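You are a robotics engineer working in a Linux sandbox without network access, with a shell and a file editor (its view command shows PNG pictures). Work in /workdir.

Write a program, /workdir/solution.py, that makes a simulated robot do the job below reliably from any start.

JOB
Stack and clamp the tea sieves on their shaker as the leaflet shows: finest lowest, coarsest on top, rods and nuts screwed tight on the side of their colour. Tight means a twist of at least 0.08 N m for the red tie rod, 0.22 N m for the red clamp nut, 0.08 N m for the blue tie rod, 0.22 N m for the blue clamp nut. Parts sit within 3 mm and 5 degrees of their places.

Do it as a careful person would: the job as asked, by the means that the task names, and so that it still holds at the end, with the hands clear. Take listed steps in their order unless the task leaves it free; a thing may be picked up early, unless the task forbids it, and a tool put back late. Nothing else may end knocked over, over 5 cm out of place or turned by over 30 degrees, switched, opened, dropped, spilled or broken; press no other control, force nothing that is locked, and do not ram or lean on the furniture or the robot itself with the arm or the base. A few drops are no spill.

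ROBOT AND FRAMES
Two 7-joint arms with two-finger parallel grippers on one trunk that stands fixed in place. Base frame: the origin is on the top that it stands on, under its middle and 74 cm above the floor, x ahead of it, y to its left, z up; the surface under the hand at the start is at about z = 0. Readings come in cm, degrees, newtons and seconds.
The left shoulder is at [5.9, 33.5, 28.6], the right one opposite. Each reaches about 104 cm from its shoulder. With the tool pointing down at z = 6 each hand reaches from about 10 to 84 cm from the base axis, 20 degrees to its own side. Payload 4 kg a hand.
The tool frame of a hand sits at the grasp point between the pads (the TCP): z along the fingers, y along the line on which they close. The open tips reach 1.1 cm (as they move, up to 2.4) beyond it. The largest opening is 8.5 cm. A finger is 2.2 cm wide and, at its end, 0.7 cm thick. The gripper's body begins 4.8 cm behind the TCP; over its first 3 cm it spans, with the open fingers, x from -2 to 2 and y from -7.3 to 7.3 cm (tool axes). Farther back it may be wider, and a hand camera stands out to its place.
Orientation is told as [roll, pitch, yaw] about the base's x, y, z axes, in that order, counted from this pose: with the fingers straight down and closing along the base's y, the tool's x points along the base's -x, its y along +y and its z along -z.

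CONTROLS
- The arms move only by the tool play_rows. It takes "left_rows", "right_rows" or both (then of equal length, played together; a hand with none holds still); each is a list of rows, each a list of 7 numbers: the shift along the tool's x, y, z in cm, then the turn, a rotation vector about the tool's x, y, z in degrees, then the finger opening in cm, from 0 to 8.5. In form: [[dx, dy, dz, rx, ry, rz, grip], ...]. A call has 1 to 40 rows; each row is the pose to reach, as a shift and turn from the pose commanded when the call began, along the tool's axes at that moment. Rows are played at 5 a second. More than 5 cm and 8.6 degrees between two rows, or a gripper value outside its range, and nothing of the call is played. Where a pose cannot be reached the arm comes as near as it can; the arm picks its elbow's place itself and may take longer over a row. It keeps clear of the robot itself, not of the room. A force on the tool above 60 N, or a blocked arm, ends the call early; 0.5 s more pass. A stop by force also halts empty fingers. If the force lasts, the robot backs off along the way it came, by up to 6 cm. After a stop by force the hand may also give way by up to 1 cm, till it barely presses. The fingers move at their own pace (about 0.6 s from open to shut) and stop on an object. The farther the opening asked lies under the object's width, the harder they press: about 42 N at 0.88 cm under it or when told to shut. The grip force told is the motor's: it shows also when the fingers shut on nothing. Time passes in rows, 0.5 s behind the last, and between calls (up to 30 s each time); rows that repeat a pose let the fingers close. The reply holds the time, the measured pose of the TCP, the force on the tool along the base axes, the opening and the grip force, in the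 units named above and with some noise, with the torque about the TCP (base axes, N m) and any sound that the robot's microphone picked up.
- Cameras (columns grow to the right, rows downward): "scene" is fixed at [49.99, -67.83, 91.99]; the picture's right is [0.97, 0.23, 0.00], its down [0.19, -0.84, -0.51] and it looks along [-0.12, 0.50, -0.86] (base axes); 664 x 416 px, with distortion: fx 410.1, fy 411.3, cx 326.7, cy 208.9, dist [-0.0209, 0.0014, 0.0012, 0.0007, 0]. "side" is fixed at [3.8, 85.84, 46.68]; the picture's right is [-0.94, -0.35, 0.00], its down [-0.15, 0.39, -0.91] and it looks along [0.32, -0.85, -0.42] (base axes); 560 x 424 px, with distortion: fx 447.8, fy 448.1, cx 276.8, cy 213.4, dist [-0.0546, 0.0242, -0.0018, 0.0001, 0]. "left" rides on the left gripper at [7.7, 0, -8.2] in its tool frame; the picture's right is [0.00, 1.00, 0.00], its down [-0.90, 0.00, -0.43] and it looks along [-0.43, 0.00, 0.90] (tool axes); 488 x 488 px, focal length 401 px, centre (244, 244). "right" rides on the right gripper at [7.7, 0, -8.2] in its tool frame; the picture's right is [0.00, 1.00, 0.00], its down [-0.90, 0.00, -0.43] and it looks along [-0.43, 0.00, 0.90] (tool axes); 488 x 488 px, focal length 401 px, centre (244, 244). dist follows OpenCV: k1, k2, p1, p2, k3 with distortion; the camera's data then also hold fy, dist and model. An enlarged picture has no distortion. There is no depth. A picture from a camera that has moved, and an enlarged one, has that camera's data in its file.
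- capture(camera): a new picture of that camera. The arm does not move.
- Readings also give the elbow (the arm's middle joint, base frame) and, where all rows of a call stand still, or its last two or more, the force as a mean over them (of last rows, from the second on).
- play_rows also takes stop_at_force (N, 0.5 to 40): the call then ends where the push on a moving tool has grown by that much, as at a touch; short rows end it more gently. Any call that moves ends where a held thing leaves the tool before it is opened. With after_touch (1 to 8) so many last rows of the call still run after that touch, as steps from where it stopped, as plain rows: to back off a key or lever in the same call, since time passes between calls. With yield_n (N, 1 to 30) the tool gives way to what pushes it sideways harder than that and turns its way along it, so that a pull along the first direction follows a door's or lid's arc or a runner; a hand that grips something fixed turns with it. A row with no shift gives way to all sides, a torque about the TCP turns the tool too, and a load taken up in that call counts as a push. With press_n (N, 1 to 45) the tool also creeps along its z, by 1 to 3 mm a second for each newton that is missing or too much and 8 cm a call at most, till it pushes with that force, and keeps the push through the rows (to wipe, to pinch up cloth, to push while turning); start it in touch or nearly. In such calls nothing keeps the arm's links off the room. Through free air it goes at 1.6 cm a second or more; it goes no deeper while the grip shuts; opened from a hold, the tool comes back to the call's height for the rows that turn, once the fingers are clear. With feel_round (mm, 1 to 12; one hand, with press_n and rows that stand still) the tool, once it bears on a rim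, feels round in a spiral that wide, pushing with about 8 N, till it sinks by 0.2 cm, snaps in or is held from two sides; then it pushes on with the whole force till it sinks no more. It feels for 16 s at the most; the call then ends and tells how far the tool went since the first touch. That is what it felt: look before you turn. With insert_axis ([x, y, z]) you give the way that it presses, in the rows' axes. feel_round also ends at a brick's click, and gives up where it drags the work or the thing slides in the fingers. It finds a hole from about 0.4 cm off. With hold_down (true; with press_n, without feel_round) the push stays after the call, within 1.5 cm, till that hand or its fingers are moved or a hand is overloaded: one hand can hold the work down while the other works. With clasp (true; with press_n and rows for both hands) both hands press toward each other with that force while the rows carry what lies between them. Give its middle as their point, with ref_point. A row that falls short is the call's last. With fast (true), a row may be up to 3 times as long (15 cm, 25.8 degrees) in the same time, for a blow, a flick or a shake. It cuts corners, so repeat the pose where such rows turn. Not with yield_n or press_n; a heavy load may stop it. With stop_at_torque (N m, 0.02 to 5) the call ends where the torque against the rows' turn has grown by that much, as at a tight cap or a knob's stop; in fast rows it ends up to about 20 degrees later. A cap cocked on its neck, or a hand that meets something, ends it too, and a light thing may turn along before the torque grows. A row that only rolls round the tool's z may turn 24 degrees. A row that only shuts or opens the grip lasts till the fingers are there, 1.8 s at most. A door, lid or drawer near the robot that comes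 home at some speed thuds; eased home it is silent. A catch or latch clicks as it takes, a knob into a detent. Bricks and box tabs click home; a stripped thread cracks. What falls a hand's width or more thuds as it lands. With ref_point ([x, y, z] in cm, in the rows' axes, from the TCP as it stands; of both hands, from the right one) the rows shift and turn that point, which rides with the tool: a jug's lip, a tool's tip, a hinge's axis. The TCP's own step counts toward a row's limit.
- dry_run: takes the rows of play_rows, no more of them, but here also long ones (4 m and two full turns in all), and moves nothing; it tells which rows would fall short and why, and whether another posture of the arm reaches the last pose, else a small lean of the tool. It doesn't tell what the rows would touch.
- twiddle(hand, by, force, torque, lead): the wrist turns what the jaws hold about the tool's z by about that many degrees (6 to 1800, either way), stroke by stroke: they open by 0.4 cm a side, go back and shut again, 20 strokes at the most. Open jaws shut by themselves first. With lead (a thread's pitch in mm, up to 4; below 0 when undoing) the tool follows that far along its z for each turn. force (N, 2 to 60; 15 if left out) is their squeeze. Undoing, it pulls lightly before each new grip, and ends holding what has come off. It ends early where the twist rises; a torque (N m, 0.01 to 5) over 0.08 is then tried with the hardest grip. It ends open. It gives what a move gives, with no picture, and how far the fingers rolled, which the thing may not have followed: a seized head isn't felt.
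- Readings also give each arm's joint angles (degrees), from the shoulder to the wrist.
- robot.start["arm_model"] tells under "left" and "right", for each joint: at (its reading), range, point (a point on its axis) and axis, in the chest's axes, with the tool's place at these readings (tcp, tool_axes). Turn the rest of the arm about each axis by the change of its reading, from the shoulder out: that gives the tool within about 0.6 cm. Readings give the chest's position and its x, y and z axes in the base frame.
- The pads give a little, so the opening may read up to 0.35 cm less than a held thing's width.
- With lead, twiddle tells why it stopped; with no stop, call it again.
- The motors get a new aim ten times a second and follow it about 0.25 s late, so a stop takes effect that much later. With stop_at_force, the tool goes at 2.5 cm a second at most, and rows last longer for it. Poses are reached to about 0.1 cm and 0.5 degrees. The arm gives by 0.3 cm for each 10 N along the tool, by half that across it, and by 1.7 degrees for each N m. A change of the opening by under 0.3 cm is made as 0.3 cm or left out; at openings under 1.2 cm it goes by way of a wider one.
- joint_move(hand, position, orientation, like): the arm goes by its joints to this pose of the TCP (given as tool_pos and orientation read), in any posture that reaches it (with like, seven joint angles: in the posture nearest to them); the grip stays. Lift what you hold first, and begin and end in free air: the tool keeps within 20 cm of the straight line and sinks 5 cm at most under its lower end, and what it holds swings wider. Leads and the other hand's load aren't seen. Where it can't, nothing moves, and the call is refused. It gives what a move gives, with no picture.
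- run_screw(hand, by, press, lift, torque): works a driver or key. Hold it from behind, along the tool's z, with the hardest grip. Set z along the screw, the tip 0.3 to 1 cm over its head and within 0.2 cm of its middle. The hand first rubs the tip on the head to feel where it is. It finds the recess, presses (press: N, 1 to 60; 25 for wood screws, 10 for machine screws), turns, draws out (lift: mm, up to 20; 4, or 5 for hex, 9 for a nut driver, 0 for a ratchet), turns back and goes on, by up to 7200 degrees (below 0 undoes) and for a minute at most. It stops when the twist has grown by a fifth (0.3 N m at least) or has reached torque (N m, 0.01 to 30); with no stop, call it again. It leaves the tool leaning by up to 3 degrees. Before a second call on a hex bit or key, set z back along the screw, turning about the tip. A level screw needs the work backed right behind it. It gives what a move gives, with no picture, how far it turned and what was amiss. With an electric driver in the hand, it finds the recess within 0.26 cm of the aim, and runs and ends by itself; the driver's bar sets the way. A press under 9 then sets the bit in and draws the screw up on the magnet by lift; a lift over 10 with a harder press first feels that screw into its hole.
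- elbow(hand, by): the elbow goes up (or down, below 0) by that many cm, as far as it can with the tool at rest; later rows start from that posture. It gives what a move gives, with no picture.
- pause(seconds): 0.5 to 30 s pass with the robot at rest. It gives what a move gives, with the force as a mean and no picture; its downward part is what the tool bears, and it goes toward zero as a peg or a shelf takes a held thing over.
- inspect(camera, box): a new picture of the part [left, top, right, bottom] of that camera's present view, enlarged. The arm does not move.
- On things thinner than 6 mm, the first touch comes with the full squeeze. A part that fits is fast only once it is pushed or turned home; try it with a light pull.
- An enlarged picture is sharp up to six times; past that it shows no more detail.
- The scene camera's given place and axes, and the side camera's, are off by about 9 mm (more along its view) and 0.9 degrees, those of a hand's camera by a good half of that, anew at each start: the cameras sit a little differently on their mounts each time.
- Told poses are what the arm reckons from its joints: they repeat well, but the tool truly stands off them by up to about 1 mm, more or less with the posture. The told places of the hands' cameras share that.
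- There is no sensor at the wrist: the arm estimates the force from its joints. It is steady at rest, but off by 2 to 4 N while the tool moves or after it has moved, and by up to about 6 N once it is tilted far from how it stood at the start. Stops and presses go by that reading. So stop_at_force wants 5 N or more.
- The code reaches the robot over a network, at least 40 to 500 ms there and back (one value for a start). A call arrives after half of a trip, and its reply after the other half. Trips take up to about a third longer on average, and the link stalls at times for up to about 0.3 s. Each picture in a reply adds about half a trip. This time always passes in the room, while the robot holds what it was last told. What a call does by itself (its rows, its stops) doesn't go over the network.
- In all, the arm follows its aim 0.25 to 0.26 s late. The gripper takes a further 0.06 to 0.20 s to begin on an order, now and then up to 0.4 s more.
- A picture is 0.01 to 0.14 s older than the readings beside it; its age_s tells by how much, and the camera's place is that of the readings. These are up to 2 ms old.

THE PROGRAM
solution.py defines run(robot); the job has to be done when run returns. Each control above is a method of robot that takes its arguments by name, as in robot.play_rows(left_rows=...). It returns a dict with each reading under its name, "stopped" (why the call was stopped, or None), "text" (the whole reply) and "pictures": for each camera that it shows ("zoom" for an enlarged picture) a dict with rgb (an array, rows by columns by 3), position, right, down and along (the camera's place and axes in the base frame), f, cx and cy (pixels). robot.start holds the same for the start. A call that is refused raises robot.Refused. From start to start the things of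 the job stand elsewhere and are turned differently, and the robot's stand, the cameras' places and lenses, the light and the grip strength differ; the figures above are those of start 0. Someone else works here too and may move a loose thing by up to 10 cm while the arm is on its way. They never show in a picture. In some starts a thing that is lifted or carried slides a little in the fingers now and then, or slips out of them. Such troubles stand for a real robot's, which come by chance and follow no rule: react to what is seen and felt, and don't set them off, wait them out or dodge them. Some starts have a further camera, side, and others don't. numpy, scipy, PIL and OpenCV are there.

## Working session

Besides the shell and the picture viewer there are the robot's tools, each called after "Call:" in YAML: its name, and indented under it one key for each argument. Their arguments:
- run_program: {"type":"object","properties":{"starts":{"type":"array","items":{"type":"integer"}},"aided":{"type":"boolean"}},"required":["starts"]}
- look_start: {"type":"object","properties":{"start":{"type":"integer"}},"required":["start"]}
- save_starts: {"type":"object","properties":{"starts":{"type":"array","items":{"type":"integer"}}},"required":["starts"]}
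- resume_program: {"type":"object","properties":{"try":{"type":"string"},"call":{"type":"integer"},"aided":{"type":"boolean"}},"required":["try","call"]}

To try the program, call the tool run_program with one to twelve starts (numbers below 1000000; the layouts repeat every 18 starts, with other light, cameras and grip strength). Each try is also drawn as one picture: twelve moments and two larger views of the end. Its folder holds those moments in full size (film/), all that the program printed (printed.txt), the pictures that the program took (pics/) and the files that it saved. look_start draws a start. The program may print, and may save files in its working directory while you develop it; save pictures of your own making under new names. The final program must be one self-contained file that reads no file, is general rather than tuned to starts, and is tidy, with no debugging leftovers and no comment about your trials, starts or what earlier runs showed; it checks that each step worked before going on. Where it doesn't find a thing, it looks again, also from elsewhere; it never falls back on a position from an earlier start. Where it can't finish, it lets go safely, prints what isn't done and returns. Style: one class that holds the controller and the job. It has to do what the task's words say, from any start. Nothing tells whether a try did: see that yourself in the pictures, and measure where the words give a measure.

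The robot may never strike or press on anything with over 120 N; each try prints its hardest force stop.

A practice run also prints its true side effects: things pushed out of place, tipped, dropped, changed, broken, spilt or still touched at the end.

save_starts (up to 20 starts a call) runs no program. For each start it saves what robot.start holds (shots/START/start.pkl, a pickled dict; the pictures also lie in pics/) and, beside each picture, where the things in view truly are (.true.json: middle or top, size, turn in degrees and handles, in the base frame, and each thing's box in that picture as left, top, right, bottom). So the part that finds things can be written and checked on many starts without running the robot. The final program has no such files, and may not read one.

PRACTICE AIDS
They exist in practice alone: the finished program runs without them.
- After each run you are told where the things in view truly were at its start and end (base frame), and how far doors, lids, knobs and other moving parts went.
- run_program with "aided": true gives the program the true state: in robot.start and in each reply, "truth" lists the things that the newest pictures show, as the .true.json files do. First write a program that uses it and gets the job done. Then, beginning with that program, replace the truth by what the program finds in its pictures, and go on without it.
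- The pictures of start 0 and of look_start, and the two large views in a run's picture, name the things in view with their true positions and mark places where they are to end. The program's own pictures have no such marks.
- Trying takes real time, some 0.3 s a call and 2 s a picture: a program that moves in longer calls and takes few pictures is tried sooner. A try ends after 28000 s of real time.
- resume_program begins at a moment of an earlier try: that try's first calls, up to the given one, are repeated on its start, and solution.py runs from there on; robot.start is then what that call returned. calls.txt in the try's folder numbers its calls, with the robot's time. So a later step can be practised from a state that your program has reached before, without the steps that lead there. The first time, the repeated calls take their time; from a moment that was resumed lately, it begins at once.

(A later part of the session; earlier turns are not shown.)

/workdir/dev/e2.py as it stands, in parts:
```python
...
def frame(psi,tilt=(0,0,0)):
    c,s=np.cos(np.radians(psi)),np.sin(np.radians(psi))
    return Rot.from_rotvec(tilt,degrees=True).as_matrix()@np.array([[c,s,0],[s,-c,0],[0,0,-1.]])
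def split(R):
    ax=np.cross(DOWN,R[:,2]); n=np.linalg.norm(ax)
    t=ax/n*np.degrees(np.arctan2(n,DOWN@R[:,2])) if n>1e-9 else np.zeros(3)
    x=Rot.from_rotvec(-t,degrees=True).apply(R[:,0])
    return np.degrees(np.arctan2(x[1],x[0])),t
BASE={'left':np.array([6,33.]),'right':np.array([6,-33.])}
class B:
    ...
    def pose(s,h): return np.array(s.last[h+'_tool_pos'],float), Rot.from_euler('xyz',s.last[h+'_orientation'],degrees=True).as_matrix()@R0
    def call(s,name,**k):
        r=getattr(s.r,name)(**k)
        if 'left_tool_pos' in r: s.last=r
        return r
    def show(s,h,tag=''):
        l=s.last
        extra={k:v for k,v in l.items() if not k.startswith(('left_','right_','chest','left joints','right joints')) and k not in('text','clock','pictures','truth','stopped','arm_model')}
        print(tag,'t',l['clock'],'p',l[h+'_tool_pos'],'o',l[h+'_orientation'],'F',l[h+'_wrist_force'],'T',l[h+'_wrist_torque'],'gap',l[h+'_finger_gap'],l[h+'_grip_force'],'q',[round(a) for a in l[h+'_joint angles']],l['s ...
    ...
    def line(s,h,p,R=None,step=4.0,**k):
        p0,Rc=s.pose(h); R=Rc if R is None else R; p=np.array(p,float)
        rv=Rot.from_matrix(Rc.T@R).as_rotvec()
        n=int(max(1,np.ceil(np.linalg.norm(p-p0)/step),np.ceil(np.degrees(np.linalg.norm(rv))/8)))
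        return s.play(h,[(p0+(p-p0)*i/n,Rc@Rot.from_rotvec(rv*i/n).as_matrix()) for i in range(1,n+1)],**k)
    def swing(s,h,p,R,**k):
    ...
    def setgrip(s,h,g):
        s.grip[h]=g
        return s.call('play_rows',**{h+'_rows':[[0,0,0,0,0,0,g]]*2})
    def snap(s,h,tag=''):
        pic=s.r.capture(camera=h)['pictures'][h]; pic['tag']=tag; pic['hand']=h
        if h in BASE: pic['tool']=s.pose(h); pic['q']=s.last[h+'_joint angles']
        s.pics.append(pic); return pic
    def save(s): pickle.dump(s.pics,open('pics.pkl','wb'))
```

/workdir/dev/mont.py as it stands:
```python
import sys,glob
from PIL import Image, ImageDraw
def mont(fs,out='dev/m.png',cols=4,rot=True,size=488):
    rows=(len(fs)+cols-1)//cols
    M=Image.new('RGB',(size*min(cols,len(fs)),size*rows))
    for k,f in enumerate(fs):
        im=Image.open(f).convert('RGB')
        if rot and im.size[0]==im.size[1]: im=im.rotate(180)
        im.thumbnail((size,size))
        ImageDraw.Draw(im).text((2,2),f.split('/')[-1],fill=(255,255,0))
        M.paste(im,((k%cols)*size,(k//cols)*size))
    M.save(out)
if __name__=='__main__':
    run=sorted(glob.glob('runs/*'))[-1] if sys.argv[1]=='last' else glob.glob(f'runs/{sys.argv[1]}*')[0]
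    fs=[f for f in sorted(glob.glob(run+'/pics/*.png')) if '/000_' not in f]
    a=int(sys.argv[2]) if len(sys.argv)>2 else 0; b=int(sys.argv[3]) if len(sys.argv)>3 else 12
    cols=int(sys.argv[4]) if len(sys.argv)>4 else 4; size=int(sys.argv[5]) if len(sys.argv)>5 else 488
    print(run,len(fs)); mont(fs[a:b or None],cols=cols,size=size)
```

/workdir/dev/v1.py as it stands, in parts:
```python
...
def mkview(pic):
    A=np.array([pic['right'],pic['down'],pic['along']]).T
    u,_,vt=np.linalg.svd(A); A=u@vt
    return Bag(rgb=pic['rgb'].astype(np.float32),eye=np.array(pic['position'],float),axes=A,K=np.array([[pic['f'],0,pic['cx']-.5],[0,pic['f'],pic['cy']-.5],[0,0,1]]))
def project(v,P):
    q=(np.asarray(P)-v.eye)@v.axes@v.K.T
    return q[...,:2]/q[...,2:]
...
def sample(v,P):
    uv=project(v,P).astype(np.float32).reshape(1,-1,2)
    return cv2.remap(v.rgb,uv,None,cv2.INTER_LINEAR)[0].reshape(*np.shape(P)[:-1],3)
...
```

Call:
run_program:
  starts: [0,1,4,8,13,7]
  aided: true

```text
start 0: the program ran to its end; ended at 150 s after 77 calls; force stops 0; side effects: none; picture: runs/007_start0/film.png
truly, at the start (base frame, cm): steel receiver pan middle [49.3, 12.1, 1.3], turned 22.0 degrees; purple test sieve middle [30.6, 16.5, 1.3], turned -61.0 degrees; blue test sieve middle [12.6, -16.7, 1.3], turned -77.0 degrees; green test sieve middle [46.9, 39.2, 1.3], turned 13.0 degrees; yellow test sieve middle [12.1, 15.2, 1.3], turned 90.0 degrees; orange test sieve middle [14.6, -0.4, 1.3], turned 48.0 degrees; red test sieve middle [23.3, 37.4, 1.3], turned 124.0 degrees; sieve lid middle [54.3, 25.0, 1.4], turned -168.0 degrees; clamp bar middle [54.0, -35.0, 0.6], turned 11.0 degrees; rubber buffer middle [21.4, -8.8, 0.6], turned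 109.0 degrees; brass washer middle [27.2, -23.9, 2.0], turned -97.0 degrees; rubber buffer middle [45.6, -52.6, 0.6], turned 87.0 degrees; brass washer middle [26.5, -29.8, 2.0], turned -97.0 degrees; red tie rod middle [32.8, -36.6, 10.1], turned -97.0 degrees; blue tie rod middle [32.1, -42.6, 10.1], turned -97.0 degrees; red clamp nut middle [49.3, -19.5, 0.8], turned 146.0 degrees
truly, at the end (base frame, cm): steel receiver pan middle [49.3, 12.1, 1.3], turned 22.0 degrees; purple test sieve middle [30.6, 16.5, 1.3], turned -61.0 degrees; blue test sieve middle [12.6, -16.7, 1.3], turned -77.0 degrees; green test sieve middle [46.9, 39.2, 1.3], turned 13.0 degrees; yellow test sieve middle [12.1, 15.2, 1.3], turned 90.0 degrees; orange test sieve middle [14.6, -0.4, 1.3], turned 48.0 degrees; red test sieve middle [23.3, 37.4, 1.3], turned 124.0 degrees; sieve lid middle [54.3, 25.0, 1.4], turned -168.0 degrees; clamp bar middle [54.0, -35.0, 0.6], turned 11.0 degrees; rubber buffer middle [21.4, -8.8, 0.6], turned 109.0 degrees; brass washer middle [27.2, -23.9, 2.0], turned -97.0 degrees; rubber buffer middle [45.6, -52.6, 0.6], turned 87.0 degrees; brass washer middle [26.5, -29.8, 2.0], turned -97.0 degrees; red tie rod middle [32.8, -36.6, 10.1], turned -97.0 degrees; blue tie rod middle [32.1, -42.6, 10.1], turned -97.0 degrees; red clamp nut middle [49.3, -19.5, 0.8], turned 146.0 degrees

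start 1: the program ran to its end; ended at 122 s after 77 calls; force stops 0; side effects: none; picture: runs/007_start1/film.png
truly, at the start (base frame, cm): steel receiver pan middle [49.0, 28.8, 1.3], turned -122.0 degrees; purple test sieve middle [30.5, 32.9, 1.3], turned -14.0 degrees; blue test sieve middle [14.9, 13.8, 1.3], turned -16.0 degrees; green test sieve middle [41.7, 62.9, 1.3], turned 127.0 degrees; yellow test sieve middle [22.2, 46.6, 1.3], turned 18.0 degrees; orange test sieve middle [49.0, 7.5, 1.3], turned 139.0 degrees; red test sieve middle [9.0, 62.0, 1.3], turned -150.0 degrees; sieve lid middle [47.0, 49.8, 1.4], turned -142.0 degrees; clamp bar middle [47.5, -14.2, 0.6], turned 66.0 degrees; rubber buffer middle [35.5, -29.0, 0.6], turned 74.0 degrees; brass washer middle [25.2, -5.6, 2.0], turned -88.0 degrees; rubber buffer middle [15.2, -8.0, 0.6], turned 4.0 degrees; brass washer middle [25.3, -11.6, 2.0], turned -88.0 degrees; red tie rod middle [32.5, -17.4, 10.1], turned -88.0 degrees; blue tie rod middle [32.7, -23.4, 10.1], turned -88.0 degrees; red clamp nut middle [35.3, -1.6, 1.4], turned -23.0 degrees
truly, at the end (base frame, cm): steel receiver pan middle [49.0, 28.8, 1.3], turned -122.0 degrees; purple test sieve middle [30.5, 32.9, 1.3], turned -14.0 degrees; blue test sieve middle [14.9, 13.8, 1.3], turned -16.0 degrees; green test sieve middle [41.7, 62.9, 1.3], turned 127.0 degrees; yellow test sieve middle [22.2, 46.6, 1.3], turned 18.0 degrees; orange test sieve middle [49.0, 7.5, 1.3], turned 139.0 degrees; red test sieve middle [9.0, 62.0, 1.3], turned -150.0 degrees; sieve lid middle [47.0, 49.8, 1.4], turned -142.0 degrees; clamp bar middle [47.5, -14.2, 0.6], turned 66.0 degrees; rubber buffer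 middle [35.5, -29.0, 0.6], turned 74.0 degrees; brass washer middle [25.2, -5.6, 2.0], turned -88.0 degrees; rubber buffer middle [15.2, -8.0, 0.6], turned 4.0 degrees; brass washer middle [25.3, -11.6, 2.0], turned -88.0 degrees; red tie rod middle [32.5, -17.4, 10.1], turned -88.0 degrees; blue tie rod middle [32.7, -23.4, 10.1], turned -88.0 degrees; red clamp nut middle [35.3, -1.6, 1.4], turned -23.0 degrees

start 4: the program ran to its end; ended at 136 s after 77 calls; force stops 0; side effects: none; picture: runs/007_start4/film.png
truly, at the start (base frame, cm): steel receiver pan middle [56.4, 21.1, 1.3], turned -1.0 degrees; purple test sieve middle [36.0, 30.3, 1.3], turned -79.0 degrees; blue test sieve middle [15.4, 0.8, 1.3], turned -109.0 degrees; green test sieve middle [27.5, 45.3, 1.3], turned 136.0 degrees; yellow test sieve middle [21.4, 12.7, 1.3], turned 86.0 degrees; orange test sieve middle [32.1, 16.7, 1.3], turned 173.0 degrees; red test sieve middle [19.5, 31.3, 1.3], turned -103.0 degrees; sieve lid middle [54.4, 32.7, 1.4], turned -61.0 degrees; clamp bar middle [50.1, 1.3, 0.6], turned 86.0 degrees; rubber buffer middle [48.3, -43.1, 0.6], turned 112.0 degrees; brass washer middle [22.6, -25.9, 2.0], turned -92.0 degrees; rubber buffer middle [23.5, -38.6, 1.6], turned -109.0 degrees; brass washer middle [22.4, -31.9, 2.0], turned -92.0 degrees; red tie rod middle [29.3, -38.1, 10.1], turned -92.0 degrees; blue tie rod middle [29.1, -44.1, 10.1], turned -92.0 degrees; red clamp nut middle [47.4, 6.5, 1.1], turned 112.0 degrees
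truly, at the end (base frame, cm): steel receiver pan middle [56.4, 21.1, 1.3], turned -1.0 degrees; purple test sieve middle [36.0, 30.3, 1.3], turned -79.0 degrees; blue test sieve middle [15.4, 0.8, 1.3], turned -109.0 degrees; green test sieve middle [27.5, 45.3, 1.3], turned 136.0 degrees; yellow test sieve middle [21.4, 12.7, 1.3], turned 86.0 degrees; orange test sieve middle [32.1, 16.7, 1.3], turned 173.0 degrees; red test sieve middle [19.5, 31.3, 1.3], turned -103.0 degrees; sieve lid middle [54.4, 32.7, 1.4], turned -61.0 degrees; clamp bar middle [50.1, 1.3, 0.6], turned 86.0 degrees; rubber buffer middle [48.3, -43.1, 0.6], turned 112.0 degrees; brass washer middle [22.6, -25.9, 2.0], turned -92.0 degrees; rubber buffer middle [23.5, -38.6, 1.6], turned -109.0 degrees; brass washer middle [22.4, -31.9, 2.0], turned -92.0 degrees; red tie rod middle [29.3, -38.1, 10.1], turned -92.0 degrees; blue tie rod middle [29.1, -44.1, 10.1], turned -92.0 degrees; red clamp nut middle [47.4, 6.5, 1.1], turned 112.0 degrees

start 8: the program ran to its end; ended at 134 s after 77 calls; force stops 0; side effects: none; picture: runs/007_start8/film.png
truly, at the start (base frame, cm): steel receiver pan middle [44.7, 5.3, 1.3], turned -119.0 degrees; purple test sieve middle [16.9, 14.0, 1.3], turned 119.0 degrees; blue test sieve middle [12.7, -2.1, 1.3], turned -23.0 degrees; green test sieve middle [29.0, 14.5, 1.3], turned 76.0 degrees; yellow test sieve middle [32.2, -1.0, 1.3], turned 7.0 degrees; red test sieve middle [3.5, 19.0, 1.3], turned 75.0 degrees; sieve lid middle [44.6, 20.3, 1.4], turned 6.0 degrees; clamp bar middle [14.2, -55.8, 0.6], turned 12.0 degrees; rubber buffer middle [27.2, -64.3, 0.6], turned -62.0 degrees; brass washer middle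 [30.7, -36.3, 2.0], turned -85.0 degrees; rubber buffer middle [9.0, -43.3, 0.6], turned -76.0 degrees; brass washer middle [31.2, -42.3, 2.0], turned -85.0 degrees; red tie rod middle [38.6, -47.7, 10.1], turned -85.0 degrees; blue tie rod middle [39.1, -53.7, 10.1], turned -85.0 degrees; red clamp nut middle [7.3, -10.7, 0.8], turned -170.0 degrees; blue clamp nut middle [46.5, -14.2, 0.8], turned 114.0 degrees
truly, at the end (base frame, cm): steel receiver pan middle [44.7, 5.3, 1.3], turned -119.0 degrees; purple test sieve middle [16.9, 14.0, 1.3], turned 119.0 degrees; blue test sieve middle [12.7, -2.1, 1.3], turned -23.0 degrees; green test sieve middle [29.0, 14.5, 1.3], turned 76.0 degrees; yellow test sieve middle [32.2, -1.0, 1.3], turned 7.0 degrees; orange test sieve middle [15.1, -23.6, 1.3], turned -115.0 degrees; red test sieve middle [3.5, 19.0, 1.3], turned 75.0 degrees; sieve lid middle [44.6, 20.3, 1.4], turned 6.0 degrees; clamp bar middle [14.2, -55.8, 0.6], turned 12.0 degrees; rubber buffer middle [27.2, -64.3, 0.6], turned -62.0 degrees; brass washer middle [30.7, -36.3, 2.0], turned -85.0 degrees; rubber buffer middle [9.0, -43.3, 0.6], turned -76.0 degrees; brass washer middle [31.2, -42.3, 2.0], turned -85.0 degrees; red tie rod middle [38.6, -47.7, 10.1], turned -85.0 degrees; blue tie rod middle [39.1, -53.7, 10.1], turned -85.0 degrees; red clamp nut middle [7.3, -10.7, 0.8], turned -170.0 degrees

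start 13: the program ran to its end; ended at 124 s after 77 calls; force stops 0; side effects: none; picture: runs/007_start13/film.png
truly, at the start (base frame, cm): steel receiver pan middle [53.4, -5.6, 1.3], turned 156.0 degrees; purple test sieve middle [28.9, 4.6, 1.3], turned -30.0 degrees; blue test sieve middle [18.4, -20.3, 1.3], turned -64.0 degrees; green test sieve middle [33.8, 18.6, 1.3], turned 87.0 degrees; yellow test sieve middle [19.3, -9.4, 1.3], turned -4.0 degrees; orange test sieve middle [36.8, -7.4, 1.3], turned -46.0 degrees; red test sieve middle [14.6, 11.5, 1.3], turned 135.0 degrees; sieve lid middle [55.6, 10.6, 1.4], turned 18.0 degrees; clamp bar middle [20.7, -70.2, 0.6], turned -155.0 degrees; rubber buffer middle [20.8, -42.0, 0.6], turned 65.0 degrees; brass washer middle [30.6, -42.2, 2.0], turned -85.0 degrees; rubber buffer middle [36.4, -49.0, 1.6], turned 119.0 degrees; brass washer middle [31.2, -48.1, 2.0], turned -85.0 degrees; red tie rod middle [38.7, -53.5, 10.1], turned -85.0 degrees; blue tie rod middle [39.2, -59.5, 10.1], turned -85.0 degrees; red clamp nut middle [50.0, -35.5, 0.8], turned 58.0 degrees
truly, at the end (base frame, cm): steel receiver pan middle [53.4, -5.6, 1.3], turned 156.0 degrees; purple test sieve middle [28.9, 4.6, 1.3], turned -30.0 degrees; blue test sieve middle [18.4, -20.3, 1.3], turned -64.0 degrees; green test sieve middle [33.8, 18.6, 1.3], turned 87.0 degrees; yellow test sieve middle [19.3, -9.4, 1.3], turned -4.0 degrees; orange test sieve middle [36.8, -7.4, 1.3], turned -46.0 degrees; red test sieve middle [14.6, 11.5, 1.3], turned 135.0 degrees; sieve lid middle [55.6, 10.6, 1.4], turned 18.0 degrees; clamp bar middle [20.7, -70.2, 0.6], turned -155.0 degrees; rubber buffer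 middle [20.8, -42.0, 0.6], turned 65.0 degrees; brass washer middle [30.6, -42.2, 2.0], turned -85.0 degrees; rubber buffer middle [36.4, -49.0, 1.6], turned 119.0 degrees; brass washer middle [31.2, -48.1, 2.0], turned -85.0 degrees; red tie rod middle [38.7, -53.5, 10.1], turned -85.0 degrees; blue tie rod middle [39.2, -59.5, 10.1], turned -85.0 degrees; red clamp nut middle [50.0, -35.5, 0.8], turned 58.0 degrees

start 7: the program ran to its end; ended at 147 s after 77 calls; force stops 0; side effects: none; picture: runs/007_start7/film.png
truly, at the start (base frame, cm): steel receiver pan middle [50.1, 23.6, 1.3], turned 68.0 degrees; purple test sieve middle [17.1, 32.4, 1.3], turned -5.0 degrees; blue test sieve middle [18.7, 17.3, 1.3], turned 82.0 degrees; green test sieve middle [47.8, 74.5, 1.3], turned -137.0 degrees; yellow test sieve middle [22.9, 53.5, 1.3], turned -74.0 degrees; orange test sieve middle [38.1, 46.9, 1.3], turned 179.0 degrees; red test sieve middle [10.2, 66.4, 1.3], turned -73.0 degrees; sieve lid middle [56.4, 53.6, 1.4], turned -51.0 degrees; clamp bar middle [54.1, -3.4, 0.6], turned -4.0 degrees; rubber buffer middle [12.0, 8.2, 0.6], turned 160.0 degrees; brass washer middle [26.7, 6.2, 2.0], turned -88.0 degrees; rubber buffer middle [41.7, 8.2, 0.6], turned -178.0 degrees; brass washer middle [27.0, 0.2, 2.0], turned -88.0 degrees; red tie rod middle [34.2, -5.5, 10.1], turned -88.0 degrees; blue tie rod middle [34.5, -11.5, 10.1], turned -88.0 degrees; red clamp nut middle [49.5, -15.8, 0.8], turned -133.0 degrees
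truly, at the end (base frame, cm): steel receiver pan middle [50.1, 23.6, 1.3], turned 68.0 degrees; purple test sieve middle [17.1, 32.4, 1.3], turned -5.0 degrees; blue test sieve middle [18.7, 17.3, 1.3], turned 82.0 degrees; green test sieve middle [47.8, 74.5, 1.3], turned -137.0 degrees; yellow test sieve middle [22.9, 53.5, 1.3], turned -74.0 degrees; orange test sieve middle [38.1, 46.9, 1.3], turned 179.0 degrees; red test sieve middle [10.2, 66.4, 1.3], turned -73.0 degrees; sieve lid middle [56.4, 53.6, 1.4], turned -51.0 degrees; clamp bar middle [54.1, -3.4, 0.6], turned -4.0 degrees; rubber buffer middle [12.0, 8.2, 0.6], turned 160.0 degrees; brass washer middle [26.7, 6.2, 2.0], turned -88.0 degrees; rubber buffer middle [41.7, 8.2, 0.6], turned -178.0 degrees; brass washer middle [27.0, 0.2, 2.0], turned -88.0 degrees; red tie rod middle [34.2, -5.5, 10.1], turned -88.0 degrees; blue tie rod middle [34.5, -11.5, 10.1], turned -88.0 degrees; red clamp nut middle [49.5, -15.8, 0.8], turned -133.0 degrees
```

```bash
cd /workdir; tail -n +15 runs/007_start8/log.txt | head -28 | cut -c1-170 | sed 's/T \[[^]]*\] //; s/gap [0-9.]* [0-9.]* //'
```

```text
0.28957585 [ 29.08457246 -20.05790835] 88.0
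[ 29.26 -15.06  30.  ] 3.5
 t 53.0 p [29.25, -15.14, 30.13] o [-0.1, 0.0, 3.6] F [-0.3, 1.0, 0.3] q [48, 35, -32, 63, 18, 86, 100]  
 t 54.3 p [29.32, -15.07, 30.15] o [-0.2, 0.0, 3.7] F [-0.3, 0.3, -0.1] q [48, 35, -32, 64, 18, 86, 100]  
[ 29.08 -20.06  18.  ] 3.5
 t 56.2 p [29.04, -20.08, 17.94] o [0.3, 0.2, 3.3] F [0.7, 0.4, 1.1] q [52, 46, -30, 66, 22, 73, 96]  
 t 57.4 p [29.06, -20.05, 17.99] o [0.1, 0.2, 3.3] F [0.7, 1.0, 1.0] q [52, 46, -30, 67, 22, 73, 96]  
[ 29.08 -20.06  18.  ] 113.5
 t 61.6 p [29.05, -20.05, 17.99] o [-0.1, 0.2, 113.8] F [-0.1, 0.6, -0.7] q [64, 42, -5, 68, 3, 70, -2]  
 t 62.8 p [29.06, -20.04, 17.97] o [-0.1, 0.2, 113.6] F [-0.3, 0.5, -0.7] q [64, 42, -5, 68, 4, 70, -2]  
 t 64.6 p [29.07, -20.04, 17.97] o [-0.1, 0.2, 113.6] F [-0.3, 0.6, -0.7] q [64, 42, -5, 68, 4, 70, -2]  
corr t 65.5 p [29.06, -20.04, 17.97] o [-0.1, 0.2, 113.6] F [-0.3, 0.5, -0.7] q [64, 42, -5, 68, 4, 70, -2]  
corr t 66.5 p [29.14, -20.11, 18.06] o [0.1, -0.3, 113.6] F [0.4, -0.8, 0.3] q [64, 43, -5, 67, 3, 71, -2]  
corr t 67.5 p [29.03, -20.0, 17.99] o [0.0, 0.1, 113.3] F [0.7, 0.2, 0.9] q [64, 42, -5, 68, 4, 70, -2]  
[ 29.08 -20.06  18.  ] -136.5
 t 71.6 p [29.08, -20.06, 17.99] o [0.1, 0.3, -136.3] F [0.2, 0.4, -1.0] q [78, 43, 23, 68, -16, 72, -100]  
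 t 72.8 p [29.08, -20.09, 18.07] o [0.1, 0.3, -136.4] F [0.2, 0.3, -1.0] q [78, 43, 23, 68, -16, 72, -99]  
[ 28.91 -25.05  30.  ] -136.5
 t 74.7 p [29.04, -25.05, 29.91] o [-0.3, -0.1, -136.5] F [-0.7, -0.3, -0.2] q [74, 49, 22, 34, -17, 99, -106]  
 t 76.0 p [29.03, -25.05, 29.94] o [-0.3, -0.3, -136.5] F [-0.7, 0.0, 0.0] q [74, 48, 22, 34, -17, 99, -106]  
[ 29.08 -20.06  30.  ] 113.5
 t 80.3 p [29.09, -20.02, 30.0] o [-0.2, 0.0, 113.5] F [-1.1, -2.2, 0.3] q [67, 39, 2, 52, -1, 89, 1]  
 t 81.6 p [29.07, -20.05, 29.99] o [-0.2, 0.0, 113.5] F [-1.0, -2.1, 0.1] q [68, 39, 2, 52, -1, 89, 1]  
 t 83.3 p [29.07, -20.05, 30.0] o [-0.2, 0.0, 113.5] F [-1.0, -2.2, 0.2] q [68, 39, 2, 52, -1, 89, 1]  
corr t 84.3 p [29.07, -20.05, 30.0] o [-0.2, 0.0, 113.5] F [-1.0, -2.1, 0.2] q [68, 39, 2, 52, -1, 89, 1]  
corr t 85.2 p [29.07, -20.04, 29.99] o [0.3, 0.2, 113.5] F [-0.3, -0.5, 0.0] q [67, 39, 2, 52, -2, 89, 1]  
corr t 86.2 p [29.07, -20.04, 30.01] o [-0.2, 0.0, 113.5] F [-0.3, -0.8, 0.4] q [68, 39, 2, 52, -1, 89, 1]  
 t 93.5 p [18.84, 55.08, 45.77] o [0.1, 20.1, -120.1] F [0.8, 0.7, -0.4] q [-2, -28, 24, 99, 22, 89, -31]  
```

```bash
cd /workdir && cat > dev/v2.py <<'EOF'
from scipy.optimize import least_squares
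def circle(c,r,n=72):
    a=np.arange(n)*2*np.pi/n; u=np.c_[np.cos(a),np.sin(a),0*a]
    return np.asarray(c)+r*u,np.c_[-u[:,1],u[:,0],0*a]
def trace(v,P,T,reach,w=None):
    uv=project(v,P); t=project(v,P+0.01*T)-uv; t/=np.linalg.norm(t,axis=1)[:,None]; n=np.c_[t[:,1],-t[:,0]]
    s=np.arange(-reach-1,reach+1.01,.25)
    g=(uv[:,None]+s[None,:,None]*n[:,None]).astype(np.float32)
    prof=cv2.remap(cv2.GaussianBlur(v.rgb,(0,0),.7),g,None,cv2.INTER_CUBIC)
    d=ndimage.gaussian_filter1d(prof,2.5,axis=1,order=1)*4
    m=np.linalg.norm(d,axis=2) if w is None else np.abs(d@w)
    k=m[:,4:-4].argmax(1)+4; i=np.arange(len(k))
    a,b,c=m[i,k-1],m[i,k],m[i,k+1]; off=s[k]+.25*np.clip(.5*(a-c)/(a-2*b+c-1e-9),-1,1)
    return uv+off[:,None]*n,b
def onplane(v,uv,z):
    d=np.c_[uv,np.ones(len(uv))]@np.linalg.inv(v.K).T@v.axes.T
    return v.eye+d*((z-v.eye[2])/d[:,2:])
def fitc(v,c,r,reaches=(8,3,2),w=None):
    c=np.array(c,float)
    for reach in reaches:
        uv,m=trace(v,*circle(c,r),reach,w); Q=onplane(v,uv,c[2])[:,:2]
        x=least_squares(lambda x:np.linalg.norm(Q-x[:2],axis=1)-x[2],np.r_[c[:2],r],loss='cauchy',f_scale=.02).x
        c[:2]=x[:2]
    res=np.linalg.norm(Q-x[:2],axis=1)-x[2]
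    return c,x[2],uv[np.abs(res)<.04],np.mean(np.abs(res)<.04)
def coarse(v,c,r,span,ch):
    g=np.arange(-span,span+.01,.1); G=np.stack(np.meshgrid(g,g,[0]),-1).reshape(-1,3)+c
    def f(rr):
        col=sample(v,G[:,None]+circle([0,0,0],rr,16)[0])+20
        return np.log(col[...,ch]/col[...,1]).mean(1)
    return G[(f(r-.2)-f(r+.2)).argmax()]
EOF
cat > dev/t.py <<'EOF'
for f in('e2','v1','v2'): exec(open(f'dev/{f}.py').read())
np.set_printoptions(suppress=True,linewidth=200,precision=3)
import glob
for run in sorted(glob.glob('runs/007*')):
  for h in BASE:
    P=[p for p in pickle.load(open(run+'/pics.pkl','rb')) if p['tag']=='cal' and p['hand']==h]
    V=[mkview(p) for p in P]; c,yaw=P[0]['shaker']; u=np.array([np.cos(np.radians(yaw)),np.sin(np.radians(yaw)),0])
    M=np.array([p['tool'][1].T@(v.eye-p['tool'][0]) for p,v in zip(P,V)])
    obs=[]
    for v in V:
        for sg,ch in((1,0),(-1,2)):
            c0=coarse(v,np.r_[c,5]+7*sg*u,1.65,1.8,ch)
            cc,r,uv,q=fitc(v,c0,1.65,(3,2)); obs.append((v,sg,uv,q))
    def res(x):
        out=[]
        for v,sg,uv,q in obs:
            K=v.K.copy(); K[0,0]*=1+x[11]; K[1,1]*=1+x[11]
            w=Bag(eye=v.eye+v.axes@x[:3],axes=v.axes@Rot.from_rotvec(x[3:6],degrees=True).as_matrix(),K=K)
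            Q=onplane(w,uv,5.0)[:,:2]; a=np.radians(x[8])
            out.append(np.linalg.norm(Q-x[6:8]-sg*x[9]*np.array([np.cos(a),np.sin(a)]),axis=1)-x[10])
        return np.concatenate(out)
    s=least_squares(res,np.r_[np.zeros(6),c,yaw,7,1.65,0])
    x=s.x; dt=P[0]['tool'][1].T@V[0].axes@x[:3]
    print(run[-7:],h[0],'mountstd',M.std(0),'q %.2f'%min(o[3] for o in obs),'rms %.3f'%s.fun.std(),'mount',M.mean(0)+dt,x[3:6],x[6:])
EOF
python3 dev/t.py
```

```text
_start0 l mountstd [0.01  0.016 0.017] q 0.74 rms 0.009 mount [ 7.783 -0.007 -8.799] [-0.203 -0.101  0.364] [34.535 -4.973 89.998  7.004  1.675 -0.006]
_start0 r mountstd [0.046 0.06  0.008] q 0.86 rms 0.017 mount [ 7.575 -0.041 -7.611] [-0.291  0.215 -0.651] [34.472 -5.076 90.124  7.023  1.687 -0.01 ]
_start1 l mountstd [0.021 0.023 0.016] q 0.53 rms 0.274 mount [ 7.255  0.096 -8.075] [ 0.156  0.216 -0.218] [34.449 14.878 90.389  6.869  1.686 -0.006]
_start1 r mountstd [0.04  0.052 0.018] q 1.00 rms 0.013 mount [ 7.291 -0.302 -7.888] [ 0.122 -0.092  0.419] [34.514 14.964 90.067  6.987  1.686 -0.001]
start13 l mountstd [0.014 0.014 0.02 ] q 1.00 rms 0.011 mount [ 8.048 -0.219 -9.195] [-0.09   0.038 -0.319] [ 34.491 -24.876  90.29    7.02    1.675  -0.009]
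start13 r mountstd [0.044 0.057 0.011] q 0.83 rms 0.215 mount [ 7.111 -0.538 -8.189] [-0.131  1.605 -2.652] [ 34.357 -25.002  92.553   6.984   1.705   0.01 ]
_start4 l mountstd [0.019 0.023 0.028] q 0.94 rms 0.014 mount [ 8.124 -0.249 -8.166] [-0.155  0.167 -0.019] [34.505 -4.998 90.172  7.015  1.689 -0.007]
_start4 r mountstd [0.054 0.057 0.018] q 0.83 rms 0.029 mount [ 7.4    0.046 -8.088] [-0.323 -0.261 -0.342] [34.574 -5.085 89.587  7.022  1.69  -0.006]
_start7 l mountstd [0.02  0.02  0.007] q 0.88 rms 0.031 mount [ 8.196  0.202 -8.404] [-0.081 -0.573 -0.175] [34.507 25.012 89.928  7.039  1.701 -0.002]
_start7 r mountstd [0.051 0.079 0.017] q 1.00 rms 0.011 mount [ 7.474  0.182 -8.022] [-0.629 -0.933  0.244] [34.581 25.081 90.071  6.974  1.666  0.002]
_start8 l mountstd [0.022 0.028 0.017] q 1.00 rms 0.009 mount [ 7.463 -0.514 -8.532] [ 0.186  0.249 -0.314] [ 29.557 -19.977  90.201   7.014   1.678  -0.005]
_start8 r mountstd [0.059 0.063 0.007] q 0.97 rms 0.025 mount [ 7.988 -0.051 -7.729] [-0.123  0.233 -0.257] [ 29.477 -20.1    90.004   6.997   1.689   0.002]
```

```bash
cd /workdir && cat > dev/t2.py <<'EOF'
for f in('e2','v1','v2'): exec(open(f'dev/{f}.py').read())
np.set_printoptions(suppress=True,linewidth=200,precision=3)
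import glob
for run in sorted(glob.glob('runs/007*')):
  for h in BASE:
    P=[p for p in pickle.load(open(run+'/pics.pkl','rb')) if p['tag']=='cal' and p['hand']==h]
    V=[mkview(p) for p in P]
    A=np.vstack([np.c_[v.axes,np.eye(3)] for v in V]); y=np.concatenate([v.eye-p['tool'][0] for p,v in zip(P,V)])
    x=np.linalg.lstsq(A[:,:5],y,rcond=None)[0]
    N=np.array([[0,1,0],[-.9024,0,-.4309],[-.4309,0,.9024]]).T
    D=np.array([Rot.from_matrix(v.axes@N.T@p['tool'][1].T).as_rotvec(degrees=True) for p,v in zip(P,V)])
    print(run[-7:],h[0],N@x[:3],x[3:],'%.3f'%(A[:,:5]@x-y).std(),D.mean(0),D.std(0))
EOF
python3 dev/t2.py
```

```text
_start0 l [ 7.684  0.002 -8.171] [0.011 0.021] 0.011 [ 0.022 -0.055 -0.035] [0.037 0.032 0.021]
_start0 r [ 7.696  0.012 -8.046] [-0.029 -0.064] 0.016 [ 0.021 -0.043  0.007] [0.062 0.025 0.036]
_start1 l [ 7.69   0.003 -8.171] [-0.014 -0.022] 0.017 [-0.04   0.068 -0.006] [0.042 0.033 0.02 ]
_start1 r [ 7.7    0.006 -8.064] [0.008 0.061] 0.011 [-0.029  0.065  0.   ] [0.043 0.041 0.034]
start13 l [ 7.692  0.006 -8.172] [0.024 0.012] 0.011 [ 0.037 -0.064  0.074] [0.039 0.042 0.031]
start13 r [ 7.693  0.016 -8.037] [-0.058 -0.018] 0.010 [ 0.052 -0.063  0.061] [0.054 0.031 0.021]
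_start4 l [ 7.692 -0.003 -8.169] [-0.018  0.012] 0.020 [-0.03   0.009  0.011] [0.043 0.045 0.018]
_start4 r [ 7.696 -0.004 -8.054] [ 0.028 -0.074] 0.016 [-0.013 -0.009 -0.017] [0.039 0.036 0.039]
_start7 l [ 7.698  0.    -8.183] [-0.012 -0.004] 0.011 [ 0.059 -0.045  0.015] [0.025 0.018 0.017]
_start7 r [ 7.684  0.009 -8.012] [0.076 0.061] 0.021 [ 0.064 -0.024 -0.024] [0.038 0.043 0.02 ]
_start8 l [ 7.709 -0.004 -8.179] [0.01  0.031] 0.013 [-0.01  -0.007 -0.056] [0.037 0.043 0.02 ]
_start8 r [ 7.692 -0.008 -8.014] [-0.028 -0.079] 0.013 [-0.009 -0.001 -0.054] [0.03  0.036 0.029]
```

```bash
cd /workdir && cat >> dev/e2.py <<'EOF'
    def zoom(s,h,P,half,tag='',tool=False):
        s.call('pause',seconds=.5)
        p,R=s.pose(h)
        if tool: P=p+R@np.array(P,float)
        c=p+R@np.array([7.7,0,-8.2]); rt=R@[0,1,0]; dn=R@[-.9024,0,-.431]; al=R@[-.431,0,.9024]
        d=np.array(P)-c; z=d@al; w=min(244,max(41,401*half/z)); u=np.clip(244+401*(d@rt)/z,w,488-w); v=np.clip(244+401*(d@dn)/z,w,488-w)
        pic=s.r.inspect(camera=h,box=[int(u-w),int(v-w),int(u+w),int(v+w)])['pictures']['zoom']
        pic.update(tag=tag,hand=h,tool=(p,R),P=P,gap=s.last[h+'_finger_gap']); s.pics.append(pic); s.save(); return pic
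    def fine(s,h,p,R):
        s.line(h,p,R)
        for k in range(4):
            s.call('pause',seconds=.5)
            q,Rc=s.pose(h); e=np.array(p)-q
            print('   err',np.round(e,2),s.last[h+'_orientation'])
            if np.linalg.norm(e[:2])<.035: break
            s.call('play_rows',**{h+'_rows':[[*map(float,Rc.T@e*.8),0,0,0,s.grip[h]]]})
    def rel(s,h,d,n=1,**k):
        d=s.pose(h)[1].T@np.array(d,float)
        return s.call('play_rows',**{h+'_rows':[[*map(float,d*i/n),0,0,0,s.grip[h]] for i in range(1,n+1)]},**k)
    def truth(s,name):
        for t in s.last.get('truth',[]):
            if name in t['name']: print('   truth',t['name'],t['centre'],t['yaw'],t['tilt'],t['foot_top_z'],{k:v for k,v in t.items() if k not in('name','centre','size','yaw','tilt','foot_top_z')} or '')
EOF
cat > dev/e3.py <<'EOF'
import sys
def run(robot):
    sys.stdout=open('log.txt','w',buffering=1)
    b=B(robot); h='right'
    for name,c,s in (('red tie',(32.8,-36.6),(34.47,2.0)),('blue tie',(32.1,-42.6),(34.5,-12.0))):
        R=frame(60); x=R[:,0]
        b.swing(h,np.r_[c,33]-7.7*x,R); b.line(h,np.r_[c,25]-7.7*x,R); b.snap(h,'over rod'); b.zoom(h,np.r_[c,19.3],1.5,'rodtop')
        b.fine(h,np.r_[c,23],R); b.zoom(h,np.r_[c,12],8,'rod hover')
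        b.setgrip(h,4); b.fine(h,np.r_[c,15.3],R); b.show(h,'at')
        b.setgrip(h,0.6); b.show(h,'gripped')
        b.rel(h,[0,0,8],4); b.show(h,'up'); b.zoom(h,[0,0,7],6,'rod held',True)
        b.swing(h,np.r_[s,23.3],R); b.fine(h,np.r_[s,21.8],R); b.zoom(h,np.r_[s,7],3,'rod over stud'); b.truth(name)
        b.rel(h,[0,0,-2.8],14,stop_at_force=6); b.show(h,'down'); b.zoom(h,np.r_[s,7],3,'rod on stud'); b.truth(name)
        for k in range(4):
            r=b.call('twiddle',hand=h,by=720,force=15,torque=.12,lead=1.25); b.show(h,'twiddle'); b.truth(name)
            print([l for l in r['text'].split('\n') if not l.startswith(('left_','right_','chest'))])
            if r['stopped']: break
        b.zoom(h,np.r_[s,7],3,'rod tight')
        b.setgrip(h,5); b.rel(h,[0,0,12],4); b.setgrip(h,8.5)
EOF
cat dev/e2.py dev/e3.py > solution.py
```

```text
(no output)
```

Call:
resume_program:
  try: "007_start0"
  call: 77
  aided: true

```text
start 0: the program ran to its end; ended at 618 s after 85 calls; force stops 0; side effects: none; picture: runs/008_start0/film.png
truly, at the start (base frame, cm): steel receiver pan middle [49.3, 12.1, 1.3], turned 22.0 degrees; purple test sieve middle [30.6, 16.5, 1.3], turned -61.0 degrees; blue test sieve middle [12.6, -16.7, 1.3], turned -77.0 degrees; green test sieve middle [46.9, 39.2, 1.3], turned 13.0 degrees; yellow test sieve middle [12.1, 15.2, 1.3], turned 90.0 degrees; orange test sieve middle [14.6, -0.4, 1.3], turned 48.0 degrees; red test sieve middle [23.3, 37.4, 1.3], turned 124.0 degrees; sieve lid middle [54.3, 25.0, 1.4], turned -168.0 degrees; clamp bar middle [54.0, -35.0, 0.6], turned 11.0 degrees; rubber buffer middle [21.4, -8.8, 0.6], turned 109.0 degrees; brass washer middle [27.2, -23.9, 2.0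], turned -97.0 degrees; rubber buffer middle [45.6, -52.6, 0.6], turned 87.0 degrees; brass washer middle [26.5, -29.8, 2.0], turned -97.0 degrees; red tie rod middle [32.8, -36.6, 10.1], turned -97.0 degrees; blue tie rod middle [32.1, -42.6, 10.1], turned -97.0 degrees; red clamp nut middle [49.3, -19.5, 0.8], turned 146.0 degrees
truly, at the end (base frame, cm): steel receiver pan middle [49.3, 12.1, 1.3], turned 22.0 degrees; purple test sieve middle [30.6, 16.5, 1.3], turned -61.0 degrees; blue test sieve middle [12.6, -16.7, 1.3], turned -77.0 degrees; green test sieve middle [46.9, 39.2, 1.3], turned 13.0 degrees; yellow test sieve middle [12.1, 15.2, 1.3], turned 90.0 degrees; orange test sieve middle [14.6, -0.4, 1.3], turned 48.0 degrees; red test sieve middle [23.3, 37.4, 1.3], turned 124.0 degrees; sieve lid middle [54.3, 25.0, 1.4], turned -168.0 degrees; clamp bar middle [54.0, -35.0, 0.6], turned 11.0 degrees; rubber buffer middle [21.4, -8.8, 0.6], turned 109.0 degrees; brass washer middle [27.2, -23.9, 2.0], turned -97.0 degrees; rubber buffer middle [45.6, -52.6, 0.6], turned 87.0 degrees; brass washer middle [26.5, -29.8, 2.0], turned -97.0 degrees; red tie rod middle [34.5, 2.0, 14.2], turned -92.0 degrees; blue tie rod middle [34.5, -12.0, 14.2], turned -91.0 degrees; red clamp nut middle [49.3, -19.5, 0.8], turned 146.0 degrees
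```

```bash
cd /workdir; cat $(ls -d runs/* | tail -1)/log.txt; python3 dev/mont.py last 0 7 4
```

```text
   err [-0.04 -0.02 -0.01] [0.2, 0.1, -120.0]
   err [-0.04 -0.02 -0.02] [0.2, 0.0, -120.0]
   err [ 0.07  0.01 -0.03] [0.2, 0.0, -120.0]
   err [ 0.01 -0.02  0.05] [0.2, 0.0, -120.0]
   err [ 0.06 -0.03  0.  ] [0.2, 0.1, -120.0]
   err [-0.08  0.05 -0.03] [0.2, 0.0, -120.0]
   err [0.03 0.01 0.01] [0.2, 0.1, -120.0]
at t 180.5 p [32.77, -36.61, 15.29] o [0.2, 0.1, -120.0] F [-2.0, 0.7, 2.3] T [-0.09, -0.44, -0.12] gap 4.03 0.0 q [-65, 52, -98, 129, 54, 72, -1]  
gripped t 182.2 p [32.77, -36.61, 15.3] o [-0.1, -0.3, -120.0] F [-2.0, 0.8, 2.5] T [0.03, -0.49, -0.15] gap 1.6 41.6 q [-65, 52, -98, 129, 54, 73, -1]  
up t 183.9 p [32.74, -36.65, 23.29] o [-0.1, -0.1, -120.0] F [-0.6, 2.0, -1.3] T [-0.14, -0.18, -0.07] gap 1.6 41.0 q [-71, 47, -110, 120, 44, 83, 6]  
   err [ 0.07  0.05 -0.03] [-0.1, 0.0, -120.0]
   err [0.   0.   0.04] [-0.1, 0.0, -119.9]
   truth red tie rod [34.5, 2.0, 16.6] -97.0 0 [7.5, 25.8] 
down t 199.6 p [34.48, 1.99, 20.07] o [-0.1, 0.0, -119.9] F [-0.1, 1.2, 0.6] T [-0.06, -0.08, -0.19] gap 1.6 40.8 q [11, 45, -72, 93, 44, 75, -30] stopped in row 12 (right hand): the force on the tool changed by as much as was asked; the commanded pose now lies on the row's line, as far along as the tool got {'stopped in row 12 (right hand)': "the force on the tool changed by as much as was asked; the commanded pose now lies on the row's line, as far along as the tool got"}
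   truth red tie rod [34.5, 2.0, 14.9] -96.0 0 [5.8, 24.1] 
twiddle t 252.6 p [34.5, 2.1, 19.74] o [-0.3, -0.2, 60.3] F [1.2, 1.1, 0.4] T [-0.06, 0.06, -0.26] gap 2.48 0.1 q [78, 29, 40, 96, -20, 62, -152]  {'fingers rolled': 720.0, 'strokes': 5}
   truth red tie rod [34.5, 2.0, 14.7] -96.0 0 [5.5, 23.8] 
['clock: 252.6', 'fingers rolled: 720.0', 'strokes: 5']
twiddle t 312.2 p [34.48, 2.04, 19.52] o [-0.3, 0.3, 59.8] F [0.0, 1.0, 0.6] T [0.06, -0.05, -0.1] gap 2.48 0.1 q [78, 29, 41, 96, -20, 63, -152]  {'fingers rolled': 720.0, 'strokes': 5}
   truth red tie rod [34.5, 2.0, 14.4] -96.0 0 [5.3, 23.6] 
['clock: 312.2', 'fingers rolled: 720.0', 'strokes: 5']
twiddle t 378.2 p [34.49, 2.0, 19.27] o [0.4, 0.9, 123.7] F [0.7, 2.3, -0.4] T [-0.37, 0.21, -0.2] gap 2.48 0.0 q [73, 28, 32, 96, -15, 62, -93] the twist at the wrist rose to the torque asked for {'fingers rolled': 684.0, 'strokes': 6}
   truth red tie rod [34.5, 2.0, 14.2] -92.0 0 [5.0, 23.3] 
['clock: 378.2', 'fingers rolled: 684.0', 'strokes: 6', 'stopped: the twist at the wrist rose to the torque asked for']
   err [ 0.02  0.04 -0.05] [0.0, -0.2, -120.0]
   err [-0.01  0.03  0.06] [0.0, -0.2, -120.0]
   err [ 0.   -0.02 -0.02] [0.0, 0.0, -120.0]
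at t 406.0 p [32.1, -42.58, 15.32] o [0.0, 0.0, -120.0] F [-0.5, 1.0, -0.5] T [0.11, -0.25, -0.15] gap 3.99 0.1 q [15, 11, 41, 130, -11, 42, 94]  
gripped t 407.8 p [32.1, -42.58, 15.32] o [0.0, 0.0, -120.0] F [-0.5, 1.0, -0.5] T [0.11, -0.25, -0.18] gap 1.6 36.8 q [15, 11, 41, 130, -11, 42, 94]  
up t 409.5 p [32.15, -42.57, 23.37] o [0.0, -0.1, -120.0] F [0.1, 1.4, -2.3] T [-0.07, -0.09, -0.23] gap 1.6 36.9 q [20, 0, 41, 121, 0, 59, 81]  
   err [-0.04  0.02 -0.02] [0.0, -0.1, -120.0]
   err [-0.04  0.02 -0.02] [0.0, -0.1, -120.0]
   err [ 0.05 -0.01  0.05] [0.0, -0.1, -120.0]
   err [-0.04 -0.02 -0.02] [0.0, -0.1, -120.0]
   truth blue tie rod [34.5, -12.0, 16.6] -97.0 0 [7.4, 25.7] 
down t 430.6 p [34.47, -12.02, 20.1] o [0.0, 0.0, -120.0] F [0.1, 1.9, -1.9] T [-0.18, -0.09, -0.12] gap 1.6 37.2 q [52, 14, 19, 113, -5, 54, 30] stopped in row 10 (right hand): the force on the tool changed by as much as was asked; the commanded pose now lies on the row's line, as far along as the tool got {'stopped in row 10 (right hand)': "the force on the tool changed by as much as was asked; the commanded pose now lies on the row's line, as far along as the tool got"}
   truth blue tie rod [34.5, -12.0, 14.9] -96.0 0 [5.8, 24.1] 
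twiddle t 483.8 p [34.51, -11.97, 19.79] o [-0.1, -0.1, 59.6] F [-1.6, 0.9, 0.7] T [0.06, -0.16, -0.09] gap 2.48 0.1 q [87, 24, 69, 114, -26, 60, -127]  {'fingers rolled': 720.0, 'strokes': 5}
   truth blue tie rod [34.5, -12.0, 14.7] -96.0 0 [5.5, 23.8] 
['clock: 483.8', 'fingers rolled: 720.0', 'strokes: 5']
twiddle t 543.8 p [34.46, -11.99, 19.51] o [0.2, 0.4, 59.9] F [-0.6, 1.2, 0.4] T [-0.09, -0.13, -0.11] gap 2.48 0.1 q [76, 18, 51, 114, -17, 56, -136]  {'fingers rolled': 720.0, 'strokes': 5}
   truth blue tie rod [34.5, -12.0, 14.4] -96.0 0 [5.3, 23.6] 
['clock: 543.8', 'fingers rolled: 720.0', 'strokes: 5']
twiddle t 610.5 p [34.53, -12.08, 19.29] o [0.4, -0.5, 123.9] F [-0.7, 1.4, 1.3] T [-0.09, -0.15, -0.06] gap 2.48 0.1 q [80, 20, 58, 114, -21, 57, -68] the twist at the wrist rose to the torque asked for {'fingers rolled': 682.0, 'strokes': 6}
   truth blue tie rod [34.5, -12.0, 14.2] -91.0 0 [5.0, 23.3] 
['clock: 610.5', 'fingers rolled: 682.0', 'strokes: 6', 'stopped: the twist at the wrist rose to the torque asked for']
runs/008_start0 14
```

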